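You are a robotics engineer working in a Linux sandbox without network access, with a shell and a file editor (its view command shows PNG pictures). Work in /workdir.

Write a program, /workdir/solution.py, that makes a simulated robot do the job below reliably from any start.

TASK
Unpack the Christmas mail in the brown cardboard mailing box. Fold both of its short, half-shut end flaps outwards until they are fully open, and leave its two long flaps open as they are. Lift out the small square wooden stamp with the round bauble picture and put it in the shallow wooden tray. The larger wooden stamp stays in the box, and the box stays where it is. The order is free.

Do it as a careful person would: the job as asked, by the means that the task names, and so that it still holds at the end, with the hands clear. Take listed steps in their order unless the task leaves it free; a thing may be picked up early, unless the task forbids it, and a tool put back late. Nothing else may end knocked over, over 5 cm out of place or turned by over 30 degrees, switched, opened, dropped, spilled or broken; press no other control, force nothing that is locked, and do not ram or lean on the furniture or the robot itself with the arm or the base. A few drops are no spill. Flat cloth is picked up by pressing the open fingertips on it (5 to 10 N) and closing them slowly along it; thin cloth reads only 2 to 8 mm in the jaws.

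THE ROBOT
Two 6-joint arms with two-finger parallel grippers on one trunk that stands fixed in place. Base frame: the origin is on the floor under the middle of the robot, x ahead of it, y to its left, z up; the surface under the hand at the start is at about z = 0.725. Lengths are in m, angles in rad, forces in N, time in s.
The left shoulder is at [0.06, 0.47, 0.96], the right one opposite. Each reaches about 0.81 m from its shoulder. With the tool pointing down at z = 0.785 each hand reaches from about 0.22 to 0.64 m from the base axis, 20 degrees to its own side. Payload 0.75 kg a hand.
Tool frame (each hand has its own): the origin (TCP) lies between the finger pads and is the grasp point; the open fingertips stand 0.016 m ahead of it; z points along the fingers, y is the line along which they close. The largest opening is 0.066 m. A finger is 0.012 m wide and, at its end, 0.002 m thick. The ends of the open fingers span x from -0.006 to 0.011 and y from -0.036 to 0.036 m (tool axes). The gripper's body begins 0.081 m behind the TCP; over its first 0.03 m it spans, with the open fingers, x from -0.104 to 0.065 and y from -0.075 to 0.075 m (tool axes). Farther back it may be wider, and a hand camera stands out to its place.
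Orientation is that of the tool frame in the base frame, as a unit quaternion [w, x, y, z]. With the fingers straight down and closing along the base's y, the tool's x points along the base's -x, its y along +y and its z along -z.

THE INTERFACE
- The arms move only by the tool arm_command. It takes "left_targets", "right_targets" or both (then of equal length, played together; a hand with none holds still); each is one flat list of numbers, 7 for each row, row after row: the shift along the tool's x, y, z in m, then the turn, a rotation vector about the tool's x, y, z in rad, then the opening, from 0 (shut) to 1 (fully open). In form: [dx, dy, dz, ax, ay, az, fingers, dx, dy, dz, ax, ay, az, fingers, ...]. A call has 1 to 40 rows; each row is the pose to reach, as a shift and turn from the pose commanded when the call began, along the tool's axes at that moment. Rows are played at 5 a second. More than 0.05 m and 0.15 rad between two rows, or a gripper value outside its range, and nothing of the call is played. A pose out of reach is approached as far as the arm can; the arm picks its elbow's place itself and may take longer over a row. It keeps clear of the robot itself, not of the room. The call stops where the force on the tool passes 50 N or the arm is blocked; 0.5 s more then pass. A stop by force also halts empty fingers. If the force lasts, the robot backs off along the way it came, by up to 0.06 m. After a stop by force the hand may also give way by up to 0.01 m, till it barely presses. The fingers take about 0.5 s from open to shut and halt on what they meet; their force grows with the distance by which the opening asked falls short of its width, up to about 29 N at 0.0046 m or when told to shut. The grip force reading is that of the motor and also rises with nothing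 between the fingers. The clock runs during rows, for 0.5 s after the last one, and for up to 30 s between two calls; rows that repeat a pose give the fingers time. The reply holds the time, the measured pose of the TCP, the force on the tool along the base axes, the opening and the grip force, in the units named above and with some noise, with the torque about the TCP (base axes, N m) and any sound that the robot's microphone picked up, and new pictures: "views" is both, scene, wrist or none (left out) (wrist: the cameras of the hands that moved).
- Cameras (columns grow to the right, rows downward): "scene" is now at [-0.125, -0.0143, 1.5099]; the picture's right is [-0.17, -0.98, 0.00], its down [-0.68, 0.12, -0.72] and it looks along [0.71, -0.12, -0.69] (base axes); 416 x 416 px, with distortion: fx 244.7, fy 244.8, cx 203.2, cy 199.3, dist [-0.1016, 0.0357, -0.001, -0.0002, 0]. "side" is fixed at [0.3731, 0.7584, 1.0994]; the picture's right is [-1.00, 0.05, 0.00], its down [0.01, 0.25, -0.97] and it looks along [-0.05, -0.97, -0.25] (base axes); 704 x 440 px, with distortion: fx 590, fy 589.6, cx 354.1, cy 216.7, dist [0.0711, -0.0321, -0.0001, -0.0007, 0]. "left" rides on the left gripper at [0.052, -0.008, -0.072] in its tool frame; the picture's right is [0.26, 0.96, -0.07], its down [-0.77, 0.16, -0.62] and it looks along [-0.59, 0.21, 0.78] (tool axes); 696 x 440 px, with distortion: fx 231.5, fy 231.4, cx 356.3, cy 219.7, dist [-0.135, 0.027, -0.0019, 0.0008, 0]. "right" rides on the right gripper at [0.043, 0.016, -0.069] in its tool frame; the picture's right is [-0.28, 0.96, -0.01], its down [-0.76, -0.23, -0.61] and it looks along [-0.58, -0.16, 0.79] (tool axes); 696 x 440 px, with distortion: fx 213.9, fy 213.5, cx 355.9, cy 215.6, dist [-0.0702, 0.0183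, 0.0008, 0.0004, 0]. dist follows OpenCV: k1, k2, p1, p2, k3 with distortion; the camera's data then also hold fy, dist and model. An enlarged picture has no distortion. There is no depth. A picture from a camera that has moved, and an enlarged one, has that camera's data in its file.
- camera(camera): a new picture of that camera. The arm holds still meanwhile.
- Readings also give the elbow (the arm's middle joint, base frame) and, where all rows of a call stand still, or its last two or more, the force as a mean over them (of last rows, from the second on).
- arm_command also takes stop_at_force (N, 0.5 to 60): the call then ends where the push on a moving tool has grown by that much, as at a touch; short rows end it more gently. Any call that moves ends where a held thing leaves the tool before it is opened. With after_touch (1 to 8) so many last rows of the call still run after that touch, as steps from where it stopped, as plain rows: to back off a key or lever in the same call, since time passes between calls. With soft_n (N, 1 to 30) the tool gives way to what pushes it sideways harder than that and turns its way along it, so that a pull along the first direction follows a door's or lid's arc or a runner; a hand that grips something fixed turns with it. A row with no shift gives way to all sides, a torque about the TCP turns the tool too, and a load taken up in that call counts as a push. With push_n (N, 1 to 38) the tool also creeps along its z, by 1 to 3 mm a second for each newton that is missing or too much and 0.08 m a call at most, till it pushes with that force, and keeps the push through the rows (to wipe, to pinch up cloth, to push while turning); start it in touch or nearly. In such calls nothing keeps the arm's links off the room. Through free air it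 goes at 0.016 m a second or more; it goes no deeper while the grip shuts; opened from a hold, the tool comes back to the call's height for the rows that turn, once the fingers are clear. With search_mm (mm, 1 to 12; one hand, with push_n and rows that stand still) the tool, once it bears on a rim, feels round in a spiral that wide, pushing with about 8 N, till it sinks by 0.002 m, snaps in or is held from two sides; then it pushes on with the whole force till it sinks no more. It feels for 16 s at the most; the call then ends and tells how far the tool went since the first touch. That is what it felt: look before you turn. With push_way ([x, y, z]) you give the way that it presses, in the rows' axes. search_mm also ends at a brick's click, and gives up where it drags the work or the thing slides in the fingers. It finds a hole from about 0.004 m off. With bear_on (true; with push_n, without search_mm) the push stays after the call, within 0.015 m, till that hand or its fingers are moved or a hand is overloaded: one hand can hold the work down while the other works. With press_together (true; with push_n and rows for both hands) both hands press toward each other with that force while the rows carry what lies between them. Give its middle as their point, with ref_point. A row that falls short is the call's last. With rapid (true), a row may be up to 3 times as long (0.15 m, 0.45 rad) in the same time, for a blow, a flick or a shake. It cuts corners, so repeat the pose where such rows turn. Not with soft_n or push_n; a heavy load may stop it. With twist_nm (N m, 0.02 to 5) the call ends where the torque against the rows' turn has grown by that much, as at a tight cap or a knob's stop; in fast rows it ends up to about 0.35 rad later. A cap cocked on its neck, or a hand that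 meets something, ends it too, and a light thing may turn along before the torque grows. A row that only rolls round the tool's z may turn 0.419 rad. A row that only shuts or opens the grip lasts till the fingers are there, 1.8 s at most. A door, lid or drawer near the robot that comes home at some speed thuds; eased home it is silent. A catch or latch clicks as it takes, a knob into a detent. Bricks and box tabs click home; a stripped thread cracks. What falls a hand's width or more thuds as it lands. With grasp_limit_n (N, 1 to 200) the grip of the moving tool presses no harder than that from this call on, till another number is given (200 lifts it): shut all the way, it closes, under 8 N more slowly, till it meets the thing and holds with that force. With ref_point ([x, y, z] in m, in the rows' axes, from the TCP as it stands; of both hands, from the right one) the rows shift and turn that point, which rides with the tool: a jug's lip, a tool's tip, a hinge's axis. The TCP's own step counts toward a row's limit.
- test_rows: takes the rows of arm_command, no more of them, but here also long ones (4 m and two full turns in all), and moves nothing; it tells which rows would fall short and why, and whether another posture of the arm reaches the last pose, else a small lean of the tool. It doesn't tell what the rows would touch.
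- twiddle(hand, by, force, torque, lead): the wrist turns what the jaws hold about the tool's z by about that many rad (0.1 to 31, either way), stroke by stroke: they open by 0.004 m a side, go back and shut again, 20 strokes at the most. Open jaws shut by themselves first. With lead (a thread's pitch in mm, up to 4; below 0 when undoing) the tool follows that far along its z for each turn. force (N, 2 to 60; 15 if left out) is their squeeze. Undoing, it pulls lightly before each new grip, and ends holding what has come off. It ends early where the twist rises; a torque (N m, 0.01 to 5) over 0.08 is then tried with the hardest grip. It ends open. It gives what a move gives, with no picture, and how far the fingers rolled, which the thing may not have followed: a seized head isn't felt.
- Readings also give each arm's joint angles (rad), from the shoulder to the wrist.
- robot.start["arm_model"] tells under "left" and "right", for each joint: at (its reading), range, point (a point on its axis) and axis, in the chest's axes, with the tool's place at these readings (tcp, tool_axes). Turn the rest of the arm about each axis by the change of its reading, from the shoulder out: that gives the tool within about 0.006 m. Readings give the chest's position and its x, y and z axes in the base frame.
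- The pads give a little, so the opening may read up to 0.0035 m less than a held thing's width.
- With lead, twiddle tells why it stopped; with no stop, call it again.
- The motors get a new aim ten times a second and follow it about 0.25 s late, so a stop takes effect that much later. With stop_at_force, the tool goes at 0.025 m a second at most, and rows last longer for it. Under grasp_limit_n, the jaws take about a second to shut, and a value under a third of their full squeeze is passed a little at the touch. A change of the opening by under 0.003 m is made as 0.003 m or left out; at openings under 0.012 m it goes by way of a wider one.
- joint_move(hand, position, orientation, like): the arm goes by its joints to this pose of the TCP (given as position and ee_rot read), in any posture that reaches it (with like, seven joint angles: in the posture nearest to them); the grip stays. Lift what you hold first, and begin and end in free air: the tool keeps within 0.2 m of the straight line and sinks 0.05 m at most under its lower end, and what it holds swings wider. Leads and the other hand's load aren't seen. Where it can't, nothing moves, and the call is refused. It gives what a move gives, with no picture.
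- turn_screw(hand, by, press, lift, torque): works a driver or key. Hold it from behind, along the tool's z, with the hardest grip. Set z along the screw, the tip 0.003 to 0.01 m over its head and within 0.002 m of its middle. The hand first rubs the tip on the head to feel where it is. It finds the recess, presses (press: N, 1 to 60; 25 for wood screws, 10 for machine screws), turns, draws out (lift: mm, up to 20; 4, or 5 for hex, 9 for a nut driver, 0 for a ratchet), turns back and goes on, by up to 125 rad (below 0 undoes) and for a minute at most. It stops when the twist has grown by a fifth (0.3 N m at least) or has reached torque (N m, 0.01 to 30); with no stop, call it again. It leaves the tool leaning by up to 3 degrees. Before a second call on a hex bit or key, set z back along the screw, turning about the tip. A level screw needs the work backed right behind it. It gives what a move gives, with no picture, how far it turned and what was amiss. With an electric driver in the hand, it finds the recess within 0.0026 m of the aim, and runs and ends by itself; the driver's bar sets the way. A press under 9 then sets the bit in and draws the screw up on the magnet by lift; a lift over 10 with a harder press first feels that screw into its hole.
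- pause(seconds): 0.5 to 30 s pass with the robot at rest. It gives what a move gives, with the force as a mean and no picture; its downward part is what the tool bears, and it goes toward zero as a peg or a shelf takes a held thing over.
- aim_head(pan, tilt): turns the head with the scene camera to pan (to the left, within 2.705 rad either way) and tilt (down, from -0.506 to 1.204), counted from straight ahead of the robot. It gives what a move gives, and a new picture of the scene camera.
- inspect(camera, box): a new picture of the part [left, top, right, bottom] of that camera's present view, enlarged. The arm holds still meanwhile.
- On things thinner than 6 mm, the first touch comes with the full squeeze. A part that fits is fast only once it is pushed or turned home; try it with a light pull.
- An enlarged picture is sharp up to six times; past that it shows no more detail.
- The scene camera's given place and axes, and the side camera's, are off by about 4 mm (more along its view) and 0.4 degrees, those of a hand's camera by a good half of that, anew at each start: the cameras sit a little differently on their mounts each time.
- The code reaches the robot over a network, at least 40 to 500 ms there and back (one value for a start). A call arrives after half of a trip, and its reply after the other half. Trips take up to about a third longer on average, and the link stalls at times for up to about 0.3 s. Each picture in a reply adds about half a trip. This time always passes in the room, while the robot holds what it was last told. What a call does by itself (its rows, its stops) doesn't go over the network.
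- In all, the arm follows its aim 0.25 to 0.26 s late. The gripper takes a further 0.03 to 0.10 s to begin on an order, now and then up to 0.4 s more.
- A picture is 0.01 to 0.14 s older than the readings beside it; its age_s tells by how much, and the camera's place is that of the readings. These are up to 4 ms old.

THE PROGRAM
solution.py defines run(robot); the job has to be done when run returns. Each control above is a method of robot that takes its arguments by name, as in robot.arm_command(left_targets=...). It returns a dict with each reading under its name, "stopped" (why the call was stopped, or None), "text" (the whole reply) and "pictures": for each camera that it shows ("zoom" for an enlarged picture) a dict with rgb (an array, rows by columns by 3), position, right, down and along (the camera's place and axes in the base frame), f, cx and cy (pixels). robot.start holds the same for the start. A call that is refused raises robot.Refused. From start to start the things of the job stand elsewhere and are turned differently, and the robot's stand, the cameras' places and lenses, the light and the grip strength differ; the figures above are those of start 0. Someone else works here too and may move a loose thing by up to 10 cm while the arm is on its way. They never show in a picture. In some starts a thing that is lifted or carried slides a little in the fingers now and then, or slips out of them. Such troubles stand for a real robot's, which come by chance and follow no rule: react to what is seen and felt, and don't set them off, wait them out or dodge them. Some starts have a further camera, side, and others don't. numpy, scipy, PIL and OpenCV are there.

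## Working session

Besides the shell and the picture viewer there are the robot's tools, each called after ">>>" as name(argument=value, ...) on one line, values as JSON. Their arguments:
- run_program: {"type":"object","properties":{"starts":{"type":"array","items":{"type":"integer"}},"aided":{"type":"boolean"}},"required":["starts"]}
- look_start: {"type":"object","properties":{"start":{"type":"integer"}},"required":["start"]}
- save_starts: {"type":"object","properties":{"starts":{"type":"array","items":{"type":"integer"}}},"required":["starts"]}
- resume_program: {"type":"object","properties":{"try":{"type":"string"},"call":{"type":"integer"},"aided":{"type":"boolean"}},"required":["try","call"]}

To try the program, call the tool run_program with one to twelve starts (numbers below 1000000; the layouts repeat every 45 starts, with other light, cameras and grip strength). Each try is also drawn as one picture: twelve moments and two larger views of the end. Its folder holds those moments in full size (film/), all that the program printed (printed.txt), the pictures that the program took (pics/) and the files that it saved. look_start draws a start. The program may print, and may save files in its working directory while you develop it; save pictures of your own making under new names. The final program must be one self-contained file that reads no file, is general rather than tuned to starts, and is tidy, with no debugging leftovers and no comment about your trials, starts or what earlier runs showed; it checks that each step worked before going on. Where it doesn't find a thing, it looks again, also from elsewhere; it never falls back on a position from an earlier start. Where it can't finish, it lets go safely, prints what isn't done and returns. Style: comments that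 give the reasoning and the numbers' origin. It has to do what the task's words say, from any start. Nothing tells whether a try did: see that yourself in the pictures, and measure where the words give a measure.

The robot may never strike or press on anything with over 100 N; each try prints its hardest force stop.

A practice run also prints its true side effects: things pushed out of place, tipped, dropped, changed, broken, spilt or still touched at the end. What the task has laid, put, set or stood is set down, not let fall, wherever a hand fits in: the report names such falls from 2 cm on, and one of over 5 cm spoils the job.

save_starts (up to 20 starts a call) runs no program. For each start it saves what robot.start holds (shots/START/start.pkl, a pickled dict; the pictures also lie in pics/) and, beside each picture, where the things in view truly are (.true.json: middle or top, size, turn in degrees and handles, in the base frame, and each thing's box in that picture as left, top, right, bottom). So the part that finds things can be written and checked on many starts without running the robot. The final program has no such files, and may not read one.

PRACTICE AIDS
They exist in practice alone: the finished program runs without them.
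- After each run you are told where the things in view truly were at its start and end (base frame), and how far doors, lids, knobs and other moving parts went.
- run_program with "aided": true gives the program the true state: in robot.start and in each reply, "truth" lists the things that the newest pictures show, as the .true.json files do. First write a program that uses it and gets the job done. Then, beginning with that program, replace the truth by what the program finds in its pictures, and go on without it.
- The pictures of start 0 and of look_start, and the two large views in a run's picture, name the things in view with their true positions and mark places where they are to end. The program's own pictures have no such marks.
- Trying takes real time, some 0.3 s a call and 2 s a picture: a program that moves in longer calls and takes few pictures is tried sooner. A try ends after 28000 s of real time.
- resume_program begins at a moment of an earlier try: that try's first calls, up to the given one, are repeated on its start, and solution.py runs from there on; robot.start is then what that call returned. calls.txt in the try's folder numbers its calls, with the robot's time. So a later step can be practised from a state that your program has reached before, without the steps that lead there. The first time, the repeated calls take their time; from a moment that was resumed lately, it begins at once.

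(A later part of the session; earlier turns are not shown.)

```bash
cd /workdir && ls -la . dev runs | head -100 && cat dev/p1_vision.py
```

```text
.:
total 32
drwxr-xr-x  7 agent agent 4096 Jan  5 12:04 .
drwxr-xr-x 22 root  root  4096 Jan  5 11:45 ..
drwxr-xr-x  2 agent agent 4096 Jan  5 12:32 dev
drwxr-xr-x  2 agent agent 4096 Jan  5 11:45 pics
drwxr-xr-x 13 agent agent 4096 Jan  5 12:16 runs
drwxr-xr-x 47 agent agent 4096 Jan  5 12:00 shots
-rw-r--r--  1 agent agent 2495 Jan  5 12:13 solution.py
drwxr-xr-x  3 agent agent 4096 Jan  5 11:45 start0

dev:
total 15008
drwxr-xr-x 2 agent agent    4096 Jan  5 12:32 .
drwxr-xr-x 7 agent agent    4096 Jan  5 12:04 ..
-rw-r--r-- 1 agent agent    1424 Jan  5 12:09 a1.py
-rw-r--r-- 1 agent agent    2330 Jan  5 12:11 a2.py
-rw-r--r-- 1 agent agent     928 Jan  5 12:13 a3.py
-rw-r--r-- 1 agent agent    2529 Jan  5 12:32 a4.py
-rw-r--r-- 1 agent agent    1177 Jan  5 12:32 a5.py
-rw-r--r-- 1 agent agent     819 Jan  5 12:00 common.py
-rw-r--r-- 1 agent agent     410 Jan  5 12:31 dbg.py
-rw-r--r-- 1 agent agent    1108 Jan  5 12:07 kin.py
-rw-r--r-- 1 agent agent    1408 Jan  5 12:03 lib0.py
-rw-r--r-- 1 agent agent   26130 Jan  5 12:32 p1_vision.py
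-rw-r--r-- 1 agent agent     850 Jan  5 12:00 s2.py
-rw-r--r-- 1 agent agent 3871550 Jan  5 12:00 sc0.png
-rw-r--r-- 1 agent agent 3948545 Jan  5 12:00 sc1.png
-rw-r--r-- 1 agent agent 4184678 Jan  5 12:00 sc2.png
-rw-r--r-- 1 agent agent     534 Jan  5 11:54 summ.py
-rw-r--r-- 1 agent agent   57722 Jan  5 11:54 summ.txt
-rw-r--r-- 1 agent agent 3202730 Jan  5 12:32 v.png
-rw-r--r-- 1 agent agent    6094 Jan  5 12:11 vis0.py

runs:
total 52
drwxr-xr-x 13 agent agent 4096 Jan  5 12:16 .
drwxr-xr-x  7 agent agent 4096 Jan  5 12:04 ..
drwxr-xr-x  4 agent agent 4096 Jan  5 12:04 004_start0
drwxr-xr-x  4 agent agent 4096 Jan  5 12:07 005_start0
drwxr-xr-x  4 agent agent 4096 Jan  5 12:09 006_start0
drwxr-xr-x  4 agent agent 4096 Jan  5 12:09 006_start30
drwxr-xr-x  4 agent agent 4096 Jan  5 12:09 006_start4
drwxr-xr-x  4 agent agent 4096 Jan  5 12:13 007_start15
drwxr-xr-x  4 agent agent 4096 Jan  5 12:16 007_start22
drwxr-xr-x  4 agent agent 4096 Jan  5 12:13 007_start34
drwxr-xr-x  4 agent agent 4096 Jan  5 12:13 007_start38
drwxr-xr-x  4 agent agent 4096 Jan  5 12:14 007_start40
drwxr-xr-x  4 agent agent 4096 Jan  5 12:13 007_start9
"""Unpack the mailing box: fold out its end flaps and put the bauble stamp in the tray.

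The box, the tray and the stamp are modelled as a few blocks whose edges are fitted to the
pictures. The head camera finds them; a hand camera adds the scale and tells how that hand
truly lies against its readings. As a rule neither arm reaches both the box and the tray, so
the left hand sets the stamp down on bare table between them and the right hand takes it on.
"""
import itertools
from dataclasses import dataclass, replace

import cv2
import numpy as np
from scipy.optimize import minimize
from scipy.spatial.transform import Rotation

X, Y, Z = np.eye(3)
DEG = np.pi / 180
DOWN = np.diag([-1.0, 1.0, -1.0])  # fingers down, closing along the base's y
OPENING = 0.066
TIP = 0.016  # the fingertips stand this far ahead of the TCP


class Trouble(Exception):
    """A step did not work; the text says which."""


def turn(vector):
    return cv2.Rodrigues(np.asarray(vector, float))[0]


def turn_of(matrix):
    return Rotation.from_matrix(matrix).as_rotvec()


def unit(vectors):
    return vectors / (np.linalg.norm(vectors, axis=-1, keepdims=True) + 1e-12)


def wrap(angle, period=2 * np.pi):
    return (angle + period / 2) % period - period / 2


# ---------------------------------------------------------------------------------------------
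# Models. A block is a 4 x 3 array: its middle, then its three half axes.
# ---------------------------------------------------------------------------------------------

CARD = 0.003  # single-wall corrugated card


def block(middle, size):
    return np.vstack([middle, np.diag(size) / 2])


def moved(blocks, p, R):
    blocks = np.array(blocks) @ R.T
    blocks[:, 0] += p
    return blocks


@dataclass
class Thing:
    x: float
    y: float
    z: float
    yaw: float

    @property
    def place(self):
        return np.array([self.x, self.y, self.z])

    @property
    def axes(self):
        return turn(Z * self.yaw)

    def local(self, points):
        return (points - self.place) @ self.axes

    def placed(self, blocks):
        return moved(blocks, self.place, self.axes)


@dataclass
class Container(Thing):
    """Stands on the table at height z, with its length along its own y."""
    length: float
    width: float
    height: float

    def walls(self, wall, floor, end_height):
        parts = [block(Z * floor / 2, [self.width, self.length, floor])]
        for side in (-1, 1):
            parts.append(block([side * (self.width - wall) / 2, 0, self.height / 2],
                               [wall, self.length, self.height]))
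            parts.append(block([0, side * (self.length - wall) / 2, end_height / 2],
                               [self.width, wall, end_height]))
        return parts

    def covers(self, points, margin=0.0):
        half = np.array([self.width, self.length]) / 2 + margin
        return (np.abs(self.local(points)[..., :2]) < half).all(-1)

    def at_height(self, z, eye):
        """The copy standing at height z that looks just the same from the eye."""
        k = (z - eye[2]) / (self.z - eye[2])
        x, y, _ = eye + k * (self.place - eye)
        return replace(self, x=x, y=y, z=z, length=k * self.length, width=k * self.width,
                       height=k * self.height)


@dataclass
class Box(Container):
    """Flap angles count from shut. These are first guesses; the pictures correct them."""
    left: float = 30 * DEG
    right: float = 30 * DEG
    front: float = 115 * DEG
    back: float = 100 * DEG
    end_flap: float = 0.43  # flap lengths over the box's width: a little under a half
    long_flap: float = 0.47

    OUTWARD = {"left": Y, "right": -Y, "front": -X, "back": X}

    @property
    def top(self):
        return self.z + self.height + self.long_flap * self.width

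    def flap(self, name):
        """Hinge middle, length and half of the hinge line of a flap, in the box's frame."""
        out = self.OUTWARD[name]
        if name in ("left", "right"):  # these fold in under the long flaps, between the walls
            return (out * (self.length - CARD) / 2 + Z * (self.height - CARD),
                    self.end_flap * self.width, X * (self.width / 2 - 2 * CARD))
        return (out * (self.width - CARD) / 2 + Z * self.height,
                self.long_flap * self.width, Y * (self.length - CARD) / 2)

    def blocks(self, without=None):
        parts = self.walls(CARD, CARD, self.height - CARD)
        for name, out in self.OUTWARD.items():
            if name != without:
                hinge, length, across = self.flap(name)
                cos, sin = np.cos(getattr(self, name)), np.sin(getattr(self, name))
                half = (Z * sin - out * cos) * length / 2
                parts.append([hinge + half, half, across, (out * sin + Z * cos) * CARD / 2])
        return self.placed(parts)


@dataclass
class Tray(Container):
    BOARD = 0.007  # thickness of its walls and its floor

    def blocks(self):
        return self.placed(self.walls(self.BOARD, self.BOARD, self.height))


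@dataclass
class Stamp(Thing):
    """Its place is the middle of its top face, the only face with clear edges all round."""
    side: float

    THICK = 0.023  # wood and rubber; good to 3 mm, and setting down feels for the rest
    RING = 0.315  # radius of the bauble in the picture over the stamp's side
    RING_SHIFT = 0.05  # it sits off the middle by this share, to leave room for its cap

    def blocks(self):
        return self.placed([block([0, 0, 0], [self.side, self.side, 0.0002])])


@dataclass
class Offset:
    """How a hand lies against its readings: a shift (base axes) and a turn (tool axes)."""
    x: float = 0.0
    y: float = 0.0
    z: float = 0.0
    ax: float = 0.0
    ay: float = 0.0
    az: float = 0.0

    def true(self, p, R):
        return p + [self.x, self.y, self.z], R @ turn([self.ax, self.ay, self.az])

    def read(self, p, R):
        return p - [self.x, self.y, self.z], R @ turn([self.ax, self.ay, self.az]).T


def corners(blocks):
    signs = np.array(list(itertools.product((-1, 1), repeat=3)))
    return blocks[:, :1] + signs @ blocks[:, 1:]


def finger_blocks(gap):
    """The two wedge-shaped fingers as stairs, in the tool's frame."""
    parts = []
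    for side, back in itertools.product((-1, 1), np.arange(1, 9) * 0.011):
        grown = min(back, 0.06)  # they widen over their first 6 cm, to 54 by 28 mm
        wide, thick = 0.012 + 0.7 * grown, 0.002 + 0.43 * grown
        parts.append(block([0.002, side * (gap + thick) / 2, TIP - back + 0.0055],
                           [wide, thick, 0.011]))
    return np.array(parts)


def hand_points(gap):
    """Points every 6 mm along the edges of the hand's parts, in the tool's frame.

    The spans are those of the robot's description; the shape between them is the hand's
    outline as seen from the side.
    """
    bracket = moved([block([0, 0, 0], [0.046, 0.044, 0.024])], [-0.084, 0, -0.112], turn(25 * DEG * Y))
    parts = [*finger_blocks(gap), *bracket,
             block([0, 0, -0.084], [0.04, 0.152, 0.024]),  # the fingers' rail
             block([0.043, 0, -0.082], [0.044, 0.056, 0.022]),  # the camera, on either hand
             block([-0.01, 0, -0.16], [0.1, 0.08, 0.1])]  # motor and wrist
    points = []
    for part in corners(np.array(parts)):
        for a, bit in itertools.product(range(8), (1, 2, 4)):
            if not a & bit:
                count = int(np.linalg.norm(part[a] - part[a | bit]) / 0.006) + 1
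                points.append(np.linspace(part[a], part[a | bit], count + 1))
    points = np.vstack(points)
    return points[np.unique(np.round(points / 0.005), axis=0, return_index=True)[1]]


def distances(points, blocks):
    """From each point to the nearest block; 0 inside one."""
    half = np.linalg.norm(blocks[:, 1:], axis=2)
    local = (points - blocks[:, :1]) @ unit(blocks[:, 1:]).transpose(0, 2, 1)
    return np.linalg.norm(np.maximum(np.abs(local) - half[:, None], 0), axis=2).min(0)


def first_hits(blocks, eye, points):
    """Where the ray to each point first meets a block: 1 at the point, inf if nowhere."""
    inverse = np.linalg.inv(blocks[:, 1:])
    origin, ray = (eye - blocks[:, :1]) @ inverse, (points - eye) @ inverse + 1e-12
    a, b = (-1 - origin) / ray, (1 - origin) / ray
    enter, leave = np.minimum(a, b).max(2), np.maximum(a, b).min(2)
    return np.where((enter < leave) & (enter > 0), enter, np.inf).min(0)


# ---------------------------------------------------------------------------------------------
# Pictures, and fitting the models to them
# ---------------------------------------------------------------------------------------------

def sample(image, pixels):
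    grid = pixels.astype(np.float32).reshape(len(pixels), -1, 2)
    values = cv2.remap(image, grid, None, cv2.INTER_LINEAR)
    return values.reshape(pixels.shape[:-1] + image.shape[2:])


def plane(thing, half_x, half_y, step):
    """A level grid of points round a thing's place; rows run along its x."""
    xs, ys = np.arange(-half_x, half_x, step), np.arange(-half_y, half_y, step)
    return thing.place + xs[:, None, None] * thing.axes[:, 0] + ys[:, None] * thing.axes[:, 1]


class View:
    """A picture with its camera. For a hand camera, tool is the TCP's pose as it was read."""

    def __init__(self, picture, tool=None, offset=None):
        self.eye = np.array(picture["position"], float)
        axes = np.array([picture["right"], picture["down"], picture["along"]]).T
        self.axes = Rotation.from_matrix(axes).as_matrix()
        self.focal = np.array([picture["f"], picture.get("fy", picture["f"])])
        self.centre = np.array([picture["cx"], picture["cy"]])
        self.distortion = np.array(picture.get("dist", np.zeros(5)), float)
        self.tool, self.offset, self.own_offset = tool, offset, Offset()

        # The table is the largest bright thing in any view, so it serves as the white card.
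        rgb = cv2.GaussianBlur(np.asarray(picture["rgb"], np.float32), (0, 0), 0.8)
        darkest = rgb.min(2)
        rgb /= np.maximum(np.median(rgb[darkest >= np.percentile(darkest, 75)], axis=0), 1)
        self.rgb = rgb
        self.tone = np.sqrt(180 * rgb + 8)  # the root evens out contrast in light and shade
        red, green, blue = cv2.split(cv2.GaussianBlur(rgb, (0, 0), 0.8))
        self.warmth = (red - blue) / (red + blue + 0.04)  # table 0, card and wood over 0.25
        self.brown = ((self.warmth > 0.2) & (red > 0.9 * green)).astype(np.float32)
        self.bare = ((np.abs(self.warmth) < 0.12) & (green > 0.45)).astype(np.float32)
        # The robot is dark and colourless; edges on it or beside it are not the model's.
        robot = ((green < 0.3) & (self.warmth < 0.1)).astype(np.uint8)
        robot = cv2.morphologyEx(robot, cv2.MORPH_OPEN, np.ones((7, 7), np.uint8))
        self.clear = 1 - cv2.dilate(robot, np.ones((9, 9), np.uint8))

    def true_tool(self):
        return self.own_offset.true(*self.offset.true(*self.tool))

    def fingers(self):
        """Hand pictures are taken with open fingers; 4 mm less covers the camera's mounting."""
        return () if self.tool is None else moved(finger_blocks(OPENING - 0.004), *self.true_tool())

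    def pose(self):
        if self.tool is None:
            return self.eye, self.axes
        p, R = self.true_tool()
        change = R @ self.tool[1].T
        return p + change @ (self.eye - self.tool[0]), change @ self.axes

    def project(self, points):
        eye, axes = self.pose()
        d = (points - eye) @ axes
        depth = np.maximum(d[..., 2], 1e-3)
        x, y = d[..., 0] / depth, d[..., 1] / depth
        k1, k2, p1, p2, k3 = self.distortion
        r2 = np.minimum(x * x + y * y, 6.0)  # the polynomial means nothing outside the picture
        gain = 1 + r2 * (k1 + r2 * (k2 + r2 * k3))
        bent = [x * gain + 2 * p1 * x * y + p2 * (r2 + 2 * x * x),
                y * gain + 2 * p2 * x * y + p1 * (r2 + 2 * y * y)]
        return np.stack(bent, -1) * self.focal + self.centre


class Edges:
    """Points along the visible outlines of blocks, each matched to an edge in a picture."""

    def __init__(self, blocks, view, reach, others=(), gap=0.007):
        self.view = view
        eye, axes = view.pose()
        self.index, self.local, along = self.outlines(blocks, eye, gap)
        points = self.points(blocks)
        out = unit(np.cross(points - eye, along))
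        out *= np.sign(np.sum(out * (points - blocks[self.index, 0]), 1))[:, None]

        # An edge shows where the ray that just misses it goes on for 5 mm or more.
        solids = np.array([*blocks, *others, *view.fingers()])
        far = np.linalg.norm(points - eye, axis=1)
        beyond = (first_hits(solids, eye, points + 0.0003 * out) - 1) * far
        pixels = view.project(points)
        normal = unit(view.project(points + 0.001 * along) - pixels)[:, ::-1] * [1, -1]
        outward = view.project(points + 0.001 * out) - pixels
        normal *= np.sign(np.sum(normal * outward, 1))[:, None]
        keep = ((beyond > 0.005) & ((points - eye) @ axes[:, 2] > 0.45 * far)
                & (sample(view.clear, pixels) > 0))
        shift, strength = self.search(pixels, normal, np.isinf(beyond), reach)
        self.index, self.local, self.normal = self.index[keep], self.local[keep], normal[keep]
        self.found, self.strength = (pixels + shift[:, None] * normal)[keep], strength[keep]

    @staticmethod
    def outlines(blocks, eye, gap):
        """Points on the edges between a face that looks at the eye and one that does not."""
        index, local, along = [], [], []
        for number, part in enumerate(blocks):
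            seen_from = np.linalg.solve(part[1:].T, eye - part[0])
            for k, a, b in itertools.product(range(3), (-1, 1), (-1, 1)):
                i, j = (k + 1) % 3, (k + 2) % 3
                count = int(2 * np.linalg.norm(part[1 + k]) / gap)
                if count >= 2 and (seen_from[i] * a > 1) != (seen_from[j] * b > 1):
                    line = np.zeros((count, 3))
                    line[:, i], line[:, j] = a, b
                    line[:, k] = (2 * np.arange(count) + 1) / count - 1
                    local.append(line)
                    index += [number] * count
                    along += [part[1 + k]] * count
        return np.array(index), np.vstack(local), unit(np.array(along))

    def search(self, pixels, normal, against_table, reach):
        """The best edge within reach pixels along each normal: its shift and strength (0-1)."""
        steps = np.arange(-reach - 1, reach + 1.01, 0.5)
        sideways = np.array([-2, 0, 2])[:, None] * (normal[:, ::-1] * [1, -1])[:, None, None]
        grid = (pixels[:, None] + steps[:, None] * normal[:, None])[:, :, None] + sideways
        profile, clear = sample(self.view.tone, grid).mean(2), sample(self.view.clear, grid).min(2)
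        slope = profile[:, 2:] - profile[:, :-2]
        # Against the table, blue rises and the inner side is brown, which rules out shadows.
        # Other edges may go either way.
        inside = sample(self.view.warmth, grid[:, 1:-1, 1] - 2.5 * normal[:, None])
        size = np.where(against_table[:, None],
                        1.5 * np.maximum(slope[..., 2], 0) * np.clip(inside / 0.15, 0, 1) ** 2,
                        np.linalg.norm(slope, axis=2))
        before, at, after, steps = size[:, :-2], size[:, 1:-1], size[:, 2:], steps[2:-2]
        peak = (at >= before) & (at > after) & (clear[:, :-4] * clear[:, 4:] > 0)
        best = np.arange(len(pixels)), (at * peak * np.exp(-(steps / reach) ** 2)).argmax(1)
        bend = np.minimum(before[best] - 2 * at[best] + after[best], -1e-6)
        fine = np.clip(0.25 * (before[best] - after[best]) / bend, -0.25, 0.25)
        # Grain alone gives slopes of up to about 0.15.
        return steps[best[1]] + fine, np.clip((at[best] - 0.15) / 0.5, 0, 1) * peak[best]

    def points(self, blocks):
        parts = blocks[self.index]
        return parts[:, 0] + np.einsum("ni,nij->nj", self.local, parts[:, 1:])

    def misses(self, blocks):
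        return np.sum((self.view.project(self.points(blocks)) - self.found) * self.normal, 1)


def agreement(blocks, view, others=(), gap=0.007):
    """The share of the visible outline that lies on an edge; under 30 points count for less."""
    edges = Edges(blocks, view, 3, others, gap)
    near = np.exp(-(edges.misses(blocks) / 1.5) ** 2)
    return float(np.sum(edges.strength * near) / max(len(near), 30))


def fit(things, views, free, reaches, others=(), gap=0.007):
    """Adjust things, in place, till their outlines lie on the pictures' edges.

    free lists (object, names of its numbers, how far each is likely to be off); reaches gives
    the search width in pixels for each round. Returns the agreement in the worst view.
    """
    unknowns = [(owner, name) for owner, names, _ in free for name in names.split()]
    stiffness = np.array([spread ** -2.0 for _, names, spread in free for _ in names.split()])

    def blocks_for(numbers):
        for (owner, name), number in zip(unknowns, numbers):
            setattr(owner, name, float(number))
        return np.concatenate([thing.blocks() for thing in things])

    def misses_for(numbers):
        blocks = blocks_for(numbers)
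        return np.concatenate([edges.misses(blocks) for edges in matches])

    values = first = np.array([getattr(owner, name) for owner, name in unknowns])
    for reach in reaches:
        matches = [Edges(blocks_for(values), view, reach, others, gap) for view in views]
        strength = np.concatenate([edges.strength for edges in matches])
        misses = misses_for(values)
        slopes = np.array([misses_for(values + 1e-5 * nudge) - misses
                           for nudge in np.eye(len(values))]) / 1e-5
        step = np.zeros(len(values))
        for share in (0.6, 0.3, 0.2, 0.2, 0.2):  # ever less patient with wrong matches
            left = (misses + step @ slopes) / max(0.8, share * reach)
            weights = strength / (1 + left ** 2) ** 2 / max(1, reach / 4) ** 2
            step = -np.linalg.solve((slopes * weights) @ slopes.T + np.diag(stiffness),
                                    slopes @ (weights * misses) + stiffness * (values - first))
        values = values + step
    return min(agreement(blocks_for(values), view, others, gap) for view in views)


FINE = (5, 4, 3, 2, 2)
NEAR = (12, 9, 7) + FINE
WIDE = (24, 24, 16) + NEAR  # 24 pixels are 6 degrees in a hand camera


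def brown_rectangles(view, area):
    """Up to three brown, oblong patches of the box's and tray's size on the plane of area."""
    step = 0.005
    grid = plane(area, 0.4, 0.7, step)
    brown = sample(view.brown, view.project(grid))
    best, shapes = np.full(brown.shape, -1.0), np.zeros(brown.shape + (2,))
    window = plane(Thing(0, 0, 0, 0), 0.3, 0.3, step)
    for length, yaw in itertools.product(0.24 * 1.1 ** np.arange(8), np.arange(-90, 90, 10) * DEG):
        shape = Container(0, 0, 0, yaw, length, 0.68 * length, 0)
        inside = shape.covers(window)
        rim = shape.covers(window, 0.02) & ~inside
        score = cv2.filter2D(brown, -1, inside / inside.sum() - rim / rim.sum(),
                             borderType=cv2.BORDER_CONSTANT)
        shapes[score > best] = length, yaw
        best = np.maximum(best, score)
    found = []
    while len(found) < 3 and best.max() > 0.4:
        at = np.unravel_index(best.argmax(), best.shape)
        length, yaw = shapes[at]
        found.append(Container(*grid[at], yaw, length, 0.68 * length, 0))
        best[found[-1].covers(grid, 0.05)] = -1
    return found


def fit_shape(thing, view, reaches):
    """Fit place and size at a given table height, which one camera alone cannot tell."""
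    return fit([thing], [view], [(thing, "x y length", 0.03), (thing, "yaw", 0.2),
                                 (thing, "width", 0.1 * thing.width),
                                 (thing, "height", 0.1 * thing.height)], reaches)


def cover_brown(thing, view):
    """Shift, turn and scale a guess till its silhouette holds most brown and least else."""
    gain = 2 * view.brown - 1

    def changed(by):
        k = 1 + 3 * by[3]  # the factors 3 and 6 make all four move the rim about alike
        return replace(thing, x=thing.x + by[0], y=thing.y + by[1], yaw=thing.yaw + 6 * by[2],
                       length=k * thing.length, width=k * thing.width, height=k * thing.height)

    def loss(by):
        mask = np.zeros(gain.shape, np.uint8)
        for pixels in view.project(corners(changed(by).blocks())):
            cv2.fillConvexPoly(mask, cv2.convexHull(np.int32(16 * pixels)), 1, shift=4)
        return -gain[mask > 0].sum()

    simplex = 0.02 * np.vstack([np.zeros(4), np.eye(4)])
    return changed(minimize(loss, simplex[0], method="Nelder-Mead", bounds=[(-0.08, 0.08)] * 4,
                            options={"initial_simplex": simplex, "maxfev": 150}).x)


def best_shape(guesses, view):
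    guesses = [cover_brown(guess, view) for guess in guesses]
    scores = [fit_shape(guess, view, (7,) + FINE) for guess in guesses]
    return guesses[int(np.argmax(scores))] if scores and max(scores) > 0.7 else None


def find_box(view, patches):
    """Seen from the head, the box with its flaps covers more table than it stands on."""
    guesses = []
    for patch, twist in itertools.product(patches, (-12 * DEG, 12 * DEG)):
        length = 0.87 * patch.length
        x, y, _ = patch.at_height(patch.z + 0.2 * length, view.eye).place
        guesses.append(Box(x, y, patch.z, patch.yaw + twist, length, 0.38 * length, 0.23 * length))
    return best_shape(guesses, view)


def find_tray(view, patches):
    guesses = []
    for patch, ratio in itertools.product(patches, (0.6, 0.72)):
        x, y, _ = patch.at_height(patch.z + 0.014, view.eye).place
        guesses.append(Tray(x, y, patch.z, patch.yaw, patch.length, ratio * patch.length, 0.028))
    return best_shape(guesses, view)


def measure_flaps(box, view):
    """Try every angle of each end flap, since a fit only finds what is near, then refine."""
    angles = np.arange(0, 181, 3) * DEG
    for name in ("left", "right"):
        scores = [agreement(replace(box, **{name: angle}).blocks(), view) for angle in angles]
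        setattr(box, name, angles[np.argmax(scores)])
    return fit([box], [view], [(box, "x y", 0.003), (box, "yaw", 0.02),
                               (box, "left right", 3 * DEG)], FINE)


def rings(view, grid, radii):
    """The three best thin dark circles on a grid of 1 mm: (contrast, middle, radius)."""
    pixels = view.project(grid)
    light = np.log(cv2.GaussianBlur(sample(view.rgb[..., 0].copy(), pixels), (0, 0), 0.7) + 0.05)

    def shifted(image, by):
        return cv2.warpAffine(image, np.array([[1, 0, -by[1]], [0, 1, -by[0]]]),
                              image.shape[::-1], borderMode=cv2.BORDER_REPLICATE)

    spokes = [np.array([np.cos(a), np.sin(a)]) for a in np.arange(16) * np.pi / 8]
    dips = [np.minimum(shifted(light, 2.5 * s), shifted(light, -2.5 * s)) - light for s in spokes]
    best, size = np.zeros_like(light), np.zeros_like(light)
    for radius in radii:
        around = np.sort([shifted(d, 1000 * radius * s) for d, s in zip(dips, spokes)], axis=0)
        score = around[3:6].mean(0)  # the bauble's cap and its wavy line spoil up to three spokes
        size[score > best] = radius
        best = np.maximum(best, score)
    best *= cv2.blur(sample(view.warmth, pixels), (15, 15)) > 0.1  # it is printed on wood
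    found = []
    for _ in range(3):
        at = np.unravel_index(best.argmax(), best.shape)
        found.append((float(best[at]), grid[at], float(size[at])))
        best[np.linalg.norm(grid - grid[at], axis=2) < 0.01] = 0
    return found


def square_round(view, middle, radius):
    """The stamp's top face round a ring: the square whose inside differs most from outside."""
    along = np.linspace(-0.42, 0.42, 12)[:, None]
    normals = np.array([X, Y, -X, -Y])[:, None]
    border = normals / 2 + along * np.cross(Z, normals)
    best, best_contrast = None, -1.0
    for yaw, share in itertools.product(np.arange(0, 360, 4) * DEG, (0.96, 1.0, 1.04)):
        side, axes = share * radius / Stamp.RING, turn(Z * yaw)
        stamp = Stamp(*(middle + Stamp.RING_SHIFT * side * axes[:, 0]), yaw, side)
        inner, outer = (sample(view.tone, view.project(stamp.place + (side * border + by * normals) @ axes.T))
                        for by in (-0.0015, 0.0015))
        contrast = np.sqrt(np.linalg.norm((inner - outer).mean(1), axis=1)).sum()
        if contrast > best_contrast:
            best, best_contrast = stamp, contrast
    return best


def find_bauble(view, grid, others, side=None):
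    """The wooden square with a ring on it, as it would lie on the grid's plane, or None."""
    low, high = (0.032, 0.064) if side is None else (0.8 * side, 1.2 * side)
    for contrast, middle, radius in rings(view, grid, np.arange(low, high, 0.0015) * Stamp.RING):
        if contrast > 0.01:
            stamp = square_round(view, middle, radius)
            if fit([stamp], [view], [(stamp, "x y side", 0.002), (stamp, "yaw", 0.1)],
                   (2, 2, 2), others, 0.003) > 0.55:
                return stamp
    return None


def tray_room(view, tray):
    """Points of the tray's floor, and how far each is from a wall or from anything in it."""
    step = 0.002
    floor = replace(tray, z=tray.z + tray.BOARD)
    grid = plane(floor, tray.width / 2 - tray.BOARD, tray.length / 2 - tray.BOARD, step)
    tone = cv2.GaussianBlur(sample(view.tone, view.project(grid)), (0, 0), 0.7)
    # The grain runs lengthwise, so along its length the bare floor hardly changes.
    change = np.linalg.norm(np.gradient(tone, axis=1), axis=2)
    taken = cv2.morphologyEx((change > 0.4).astype(np.uint8), cv2.MORPH_OPEN, np.ones((2, 2), np.uint8))
    taken = cv2.morphologyEx(taken, cv2.MORPH_CLOSE, np.ones((1, 20), np.uint8))
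    room = cv2.distanceTransform(np.pad(1 - taken, 1), cv2.DIST_L2, 5)[1:-1, 1:-1]
    return grid, room * step
```

```bash
cd /workdir && cat dev/kin.py dev/lib0.py dev/common.py dev/dbg.py dev/a4.py dev/a5.py; cat solution.py
```

```text
class Kin:
    def __init__(s,start,h):
        m=start['arm_model'][h]; k=[0,1,3,4,5,6]
        s.at=np.array(m['at'])[k]; s.lim=np.array(m['range'])[k]
        o=np.array([0,0,start['chest position'][2]])
        s.pt=np.array(m['point'])[k]+o; s.ax=np.array(m['axis'])[k]; s.ax/=np.linalg.norm(s.ax,axis=1)[:,None]
        s.tcp=np.array(m['tcp'])+o; s.R=Rot.from_matrix(np.array(m['tool_axes']).T).as_matrix()
    def fk(s,q,jac=False):
        R=np.eye(3); t=np.zeros(3); A=[];P=[]
        for a,p,d in zip(s.ax,s.pt,q-s.at):
            A.append(R@a);P.append(R@p+t)
            Q=cv2.Rodrigues(a*d)[0]
            t=t+R@(p-Q@p); R=R@Q
        p=R@s.tcp+t
        if jac:
            A=np.array(A); return p,R@s.R,np.vstack([np.cross(A,p-np.array(P)).T,A.T])
        return p,R@s.R
    def ik(s,p,R,q):
        q=q.copy()
        for i in range(40):
            a,A,J=s.fk(q,True)
            e=np.r_[p-a,Rot.from_matrix(R@A.T).as_rotvec()]
            if np.abs(e).max()<1e-6: break
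            d=np.linalg.solve(J.T@J+1e-7*np.eye(6),J.T@e)
            q+=d*min(1,.3/np.abs(d).max())
        return q
import numpy as np, cv2, pickle, time
from scipy.spatial.transform import Rotation as Rot
def qR(q): return Rot.from_quat([q[1],q[2],q[3],q[0]]).as_matrix()
DOWN=np.diag([-1.,1,-1])
def Rz(a): return Rot.from_rotvec([0,0,a]).as_matrix()
def Rv(v): return Rot.from_rotvec(v).as_matrix()
class Rob:
    def __init__(s,robot):
        s.r=robot; s.last=robot.start; s.g={'left':1.,'right':1.}
    def pose(s,h): return np.array(s.last[h+'_position']),qR(s.last[h+'_ee_rot'])
    def rows(s,h,way,step=.04,astep=.13,n=None):
        p0,R0=s.pose(h); rows=[]; pa,Ra=p0,R0
        for p,R,g in way:
            p=np.array(p,float)
            rv=Rot.from_matrix(Ra.T@R).as_rotvec()
            k=n or max(1,int(np.ceil(max(np.linalg.norm(p-pa)/step,np.linalg.norm(rv)/astep))))
            for i in range(1,k+1):
                pi=pa+(p-pa)*i/k; Ri=Ra@Rv(rv*i/k)
                rows.append([*(R0.T@(pi-p0)),*Rot.from_matrix(R0.T@Ri).as_rotvec(),g])
            pa,Ra=p,R
        s.g[h]=g
        return [float(x) for r in rows for x in r]
    def go(s,h,p,R,g=None,step=.04,**kw):
        g=s.g[h] if g is None else g
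        s.last=s.r.arm_command(**{h+'_targets':s.rows(h,[(p,R,g)],step)},**kw)
        q,Q=s.pose(h)
        print(h,'t',s.last['t'],'err mm',np.round((q-p)*1000,1),'deg',np.round(np.degrees(Rot.from_matrix(Q@R.T).as_rotvec()),1),'F',s.last[h+'_force'],s.last['stopped'])
        return s.last
import json,glob,pickle,sys,numpy as np,cv2
def truth(s):
    T={}
    for f in glob.glob(f'/workdir/shots/{s}/pics/*.true.json'):
        for t in json.load(open(f))['things']:
            T[t['name']+('_top' if 'top' in t else '')]=t
    return T
def start(s): return pickle.load(open(f'/workdir/shots/{s}/start.pkl','rb'))
def starts(): return sorted(int(p.split('/')[-1]) for p in glob.glob('/workdir/shots/*'))
def grid(ims,cols):
    h=max(i.shape[0] for i in ims); w=max(i.shape[1] for i in ims)
    rows=(len(ims)+cols-1)//cols
    G=np.zeros((rows*h,cols*w,3),np.uint8)
    for k,i in enumerate(ims):
        if i.ndim==2: i=np.dstack([i]*3)
        G[k//cols*h:k//cols*h+i.shape[0],k%cols*w:k%cols*w+i.shape[1]]=i
    return G
def save(n,im): cv2.imwrite('/workdir/dev/'+n,np.ascontiguousarray(im[...,::-1]))
def _draw(view,blocks,others=None,txt=''):
    im=(255*np.clip(view.rgb*.8,0,1)**.7).astype(np.uint8).copy()
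    e=Edges(blocks,view,2,others,.004); uv=view.project(e.points(blocks)); m=e.misses(blocks)
    for (u,v),s,d in zip(uv,e.strength,m): cv2.circle(im,(int(round(u)),int(round(v))),0,(0,255,0) if s>.3 and abs(d)<1.2 else (255,0,255),-1)
    cv2.putText(im,txt,(4,16),0,.5,(255,255,0),1)
    return im
from common import *
import time
exec(open('p1_vision.py').read()); exec(open('dbg.py').read())
np.set_printoptions(suppress=True,linewidth=170,precision=3)
def qR(q): return Rotation.from_quat([q[1],q[2],q[3],q[0]]).as_matrix()
ims=[]
for s in (9,38,34,40,15,22):
    o=pickle.load(open(f'../runs/007_start{s}/out.pkl','rb')); T=truth(s); t0=time.time()
    z0=(o['start']['left_position'][2]+o['start']['right_position'][2])/2-.29
    v=View(o['over']['pictures']['zoom']); P=brown_rectangles(v,Thing(.5,0,z0,0))
    box=find_box(v,P); tray=find_tray(v,[p for p in P if not box.covers(p.place,.03)])
    print(s,len(P),'z0 %.3f'%z0,'over',agreement(box.blocks(),v),agreement(tray.blocks(),v),'cross',find_box(v,[p for p in P if tray.covers(p.place,.03)]) is not None,[(round(p.length,2),round(p.yaw/DEG)) for p in P],time.time()-t0)
    vb=View(o['box']['pictures']['zoom']); vt=View(o['tray']['pictures']['zoom'])
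    print('  zoom',fit_shape(box,vb,NEAR),measure_flaps(box,vb),box.left/DEG,box.right/DEG,fit_shape(tray,vt,NEAR))
    vh=View(o['high']['pictures']['left'],(np.array(o['pose']['left_position']),qR(o['pose']['left_ee_rot'])),Offset())
    res=[]
    for z in z0+np.arange(-.09,.1,.03):
        b=box.at_height(z,vb.eye); off=vh.offset=Offset()
        sc=fit([b],[vb,vh],[(b,'x y z length width height',.1),(off,'ax ay az',.06),(off,'x y z',.007)],WIDE); res.append((sc,b,off))
    print('  ',[(round(r[0],2),round(r[1].z,3)) for r in res])
    sc,box,vh.offset=max(res,key=lambda r:r[0]); tray=tray.at_height(box.z,vb.eye); B=T['mailing box'];Tr=T['wooden stamp tray']
    print('  box',box.place-[*B['centre'][:2],B['foot_top_z'][0]],np.array([box.length,box.width,box.height])-B['size'],'tray',tray.place[:2]-Tr['centre'][:2],np.array([tray.length,tray.width,tray.height])-Tr['size'])
    g=plane(replace(box,z=box.z+.045),box.width/2,box.length/2,.001)
    st=find_bauble(vh,g,box.blocks()); print('  ',[(round(r[0],3),round(r[2],4)) for r in rings(vh,g,np.arange(.011,.021,.0005))],st and st.side,T['bauble stamp']['size'][0],time.time()-t0)
    G,room=tray_room(vt,tray); it=_draw(vt,tray.blocks(),txt='%.3f'%room.max())
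    for u in vt.project(G[room>.04])[::3]: cv2.circle(it,(int(u[0]),int(u[1])),0,(0,255,255),-1)
    for u in vt.project(G[room==0])[::2]: cv2.circle(it,(int(u[0]),int(u[1])),0,(255,0,0),-1)
    ims.append(np.hstack([_draw(v,np.concatenate([box.blocks(),tray.blocks()])),it,_draw(vh,np.concatenate([box.blocks()]+([st.blocks()] if st else [])))[:416]]))
save('v.png',grid(ims[:4],1))
from common import *
import time
exec(open('p1_vision.py').read()); exec(open('dbg.py').read())
np.set_printoptions(suppress=True,linewidth=170,precision=3)
def qR(q): return Rotation.from_quat([q[1],q[2],q[3],q[0]]).as_matrix()
ims=[]
print(len(hand_points(.066)))
for s in (0,4,30):
    st,log,pics=pickle.load(open(f'../runs/006_start{s}/out.pkl','rb')); T=truth(s); b=T['mailing box']; S=T['bauble stamp']
    box=Box(*b['centre'][:2],b['foot_top_z'][0],(b['yaw']+90)*DEG,*b['size'])
    for h,o,c in pics[3:12]:
        off=Offset(); v=View(c['pictures']['left'],(np.array(o['left_position']),qR(o['left_ee_rot'])),off)
        sc=fit([box],[v],[(off,'ax ay az',.06),(off,'x y z',.007)],WIDE)
        g=plane(replace(box,z=S['foot_top_z'][1]),box.width/2,box.length/2,.001)
        r=rings(v,g,np.arange(.011,.021,.0002)); sp=find_bauble(v,g,box.blocks())
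        if sp: print(s,'%.2f'%sc,'%.3f %.3f'%(r[0][0],r[1][0]),'side %.4f true %.3f ratio %.3f'%(sp.side,S['size'][0],r[0][2]/sp.side),sp.local(r[0][1])[:2]/sp.side,sp.place[:2]-box.place[:2],'%.1f'%(wrap(sp.yaw-box.yaw)/DEG),'%.2f'%agreement(sp.blocks(),v,box.blocks(),.003))
        else: print(s,sc,r[0][0],None)
import numpy as np, cv2, pickle, time
from scipy.spatial.transform import Rotation as Rot
def qR(q): return Rot.from_quat([q[1],q[2],q[3],q[0]]).as_matrix()
DOWN=np.diag([-1.,1,-1])
def Rz(a): return Rot.from_rotvec([0,0,a]).as_matrix()
def Rv(v): return Rot.from_rotvec(v).as_matrix()
class Rob:
    def __init__(s,robot):
        s.r=robot; s.last=robot.start; s.g={'left':1.,'right':1.}
    def pose(s,h): return np.array(s.last[h+'_position']),qR(s.last[h+'_ee_rot'])
    def rows(s,h,way,step=.04,astep=.13,n=None):
        p0,R0=s.pose(h); rows=[]; pa,Ra=p0,R0
        for p,R,g in way:
            p=np.array(p,float)
            rv=Rot.from_matrix(Ra.T@R).as_rotvec()
            k=n or max(1,int(np.ceil(max(np.linalg.norm(p-pa)/step,np.linalg.norm(rv)/astep))))
            for i in range(1,k+1):
                pi=pa+(p-pa)*i/k; Ri=Ra@Rv(rv*i/k)
                rows.append([*(R0.T@(pi-p0)),*Rot.from_matrix(R0.T@Ri).as_rotvec(),g])
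            pa,Ra=p,R
        s.g[h]=g
        return [float(x) for r in rows for x in r]
    def go(s,h,p,R,g=None,step=.04,**kw):
        g=s.g[h] if g is None else g
        s.last=s.r.arm_command(**{h+'_targets':s.rows(h,[(p,R,g)],step)},**kw)
        q,Q=s.pose(h)
        print(h,'t',s.last['t'],'err mm',np.round((q-p)*1000,1),'deg',np.round(np.degrees(Rot.from_matrix(Q@R.T).as_rotvec()),1),'F',s.last[h+'_force'],s.last['stopped'])
        return s.last
def run(robot):
    r=Rob(robot)
    T={t['name']+('_top' if 'top' in t else ''):t for t in robot.start['truth']}
    r.last=robot.arm_command(left_targets=r.rows('left',[([.3,.52,1.1],DOWN,1)],n=14),right_targets=r.rows('right',[([.3,-.56,1.1],DOWN,1)],n=14))
    o=robot.aim_head(pan=0.,tilt=.9); out={'scene':o,'T':T,'start':{k:v for k,v in robot.start.items() if k!='pictures'}}
    c=o['pictures']['scene']
    def px(p):
        d=np.array(p)-c['position']; return np.array([d@c['right'],d@c['down']])/(d@c['along'])*c['f']+[c['cx'],c['cy']]
    def zoom(p,w):
        u,v=px(p); w*=c['f']
        return robot.inspect(camera='scene',box=[int(u-w),int(v-w),int(u+w),int(v+w)])
    out['over']=zoom([.45,-.05,.77],.6)
    out['box']=zoom(T['mailing box']['centre'],.29)
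    out['tray']=zoom(T['wooden stamp tray']['centre'],.29)
    b=T['mailing box']['centre']
    r.last=robot.arm_command(left_targets=r.rows('left',[([b[0]-.07,b[1]+.07,1.08],DOWN,1)]))
    out['pose']=robot.pause(seconds=.5)
    out['high']=robot.camera(camera='left')
    pickle.dump(out,open('out.pkl','wb'))
```

```bash
cd /workdir/dev && sed -i 's/others=None/others=()/' dbg.py && sed -i 's/RING = 0.315 /RING = 0.306 /; s/RING_SHIFT = 0.05 /RING_SHIFT = 0.08 /' p1_vision.py && time python3 a4.py
```

```text
9 2 z0 0.776 over 0.9298387992485364 0.8748241837465428 cross False [(np.float64(0.29), 80), (np.float64(0.35), -10)] 0.959514856338501
  zoom 0.9165389054376969 0.9208609651923269 30.013449031744443 30.87314978589081 0.9377002513032869
   [(0.83, 0.729), (0.83, 0.729), (0.83, 0.729), (0.51, 0.781), (0.52, 0.777), (0.17, 0.819), (0.2, 0.852)]
  box [ 0.001 -0.006 -0.001] [-0.    -0.    -0.002] tray [ 0.    -0.006] [ 0.003 -0.009 -0.009]
   [(0.026, 0.0125), (0.0, 0.0), (0.0, 0.0)] 0.04219940844035465 0.041 3.4436140060424805
38 3 z0 0.802 over 0.8962194530039719 0.8324687951245906 cross False [(np.float64(0.35), -90), (np.float64(0.47), 0), (np.float64(0.24), -20)] 1.263258457183838
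  zoom 0.9065804910669568 0.9109971567579954 29.565334642616847 28.812436780067543 0.77648156732254
   [(0.54, 0.783), (0.54, 0.783), (0.54, 0.783), (0.85, 0.814), (0.85, 0.814), (0.58, 0.845), (0.25, 0.892)]
  box [ 0.004  0.006 -0.007] [0.002 0.001 0.001] tray [0.009 0.005] [ 0.006 -0.002 -0.005]
   [(0.083, 0.0165), (0.0, 0.0), (0.0, 0.0)] 0.05380680090172835 0.051 4.069544792175293
34 2 z0 0.776 over 0.9399019478516316 0.8387596480785147 cross False [(np.float64(0.35), 60), (np.float64(0.47), 0)] 0.9726414680480957
  zoom 0.9068931739888788 0.9085267467274396 29.59535591894939 29.714171814079855 0.9218817081822882
   [(0.63, 0.738), (0.63, 0.739), (0.63, 0.739), (0.68, 0.789), (0.85, 0.792), (0.59, 0.834), (0.58, 0.834)]
  box [-0.011 -0.003  0.01 ] [-0.006 -0.001 -0.003] tray [-0.008  0.001] [-0.002 -0.012 -0.006]
   [(0.073, 0.014), (0.0, 0.0), (0.0, 0.0)] 0.04614979749637128 0.045 3.840189218521118
40 2 z0 0.707 over 0.9274085660159932 0.763840265441998 cross False [(np.float64(0.39), -10), (np.float64(0.29), 80)] 0.9109034538269043
  zoom 0.9268629324641334 0.9292545508585949 29.29541684860495 31.393274638864195 0.9061082721306085
   [(0.61, 0.649), (0.61, 0.649), (0.61, 0.65), (0.93, 0.718), (0.93, 0.718), (0.55, 0.775), (0.55, 0.776)]
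  box [0.    0.009 0.002] [-0.002 -0.001 -0.002] tray [0.003 0.009] [ 0.001 -0.01  -0.008]
   [(0.056, 0.014), (0.0, 0.0), (0.0, 0.0)] 0.04544586987057796 0.046 3.2598156929016113
15 2 z0 0.721 over 0.9384991044074865 0.9201302692389156 cross False [(np.float64(0.39), 10), (np.float64(0.32), 70)] 0.8979616165161133
  zoom 0.9228946759371401 0.9203050094056107 29.547367072744244 30.281399195269966 0.9194843866199575
   [(0.92, 0.721), (0.92, 0.721), (0.92, 0.721), (0.92, 0.722), (0.5, 0.78), (0.4, 0.784), (0.12, 0.769)]
  box [-0.002 -0.001 -0.007] [0.001 0.001 0.   ] tray [ 0.002 -0.005] [ 0.003 -0.007 -0.006]
   [(0.076, 0.015), (0.0, 0.0), (0.0, 0.0)] 0.049703111495020054 0.048 3.32138991355896
22 3 z0 0.725 over 0.9583943082191769 0.8536237425618874 cross False [(np.float64(0.39), 10), (np.float64(0.47), 10), (np.float64(0.24), -10)] 1.2404494285583496
  zoom 0.9302852540001719 0.9324546756671305 29.645658600852858 31.065271032694046 0.8860672628092403
   [(0.25, 0.422), (0.6, 0.743), (0.6, 0.744), (0.6, 0.744), (0.89, 0.791), (0.89, 0.791), (0.53, 0.828)]
  box [0.    0.    0.001] [-0.001  0.    -0.002] tray [ 0.006 -0.003] [ 0.008  0.008 -0.013]
   [(0.093, 0.016), (0.0, 0.0), (0.0, 0.0)] 0.05156282731051726 0.051 4.158370494842529
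real	0m22.825s
user	0m23.100s
sys	0m0.320s
```

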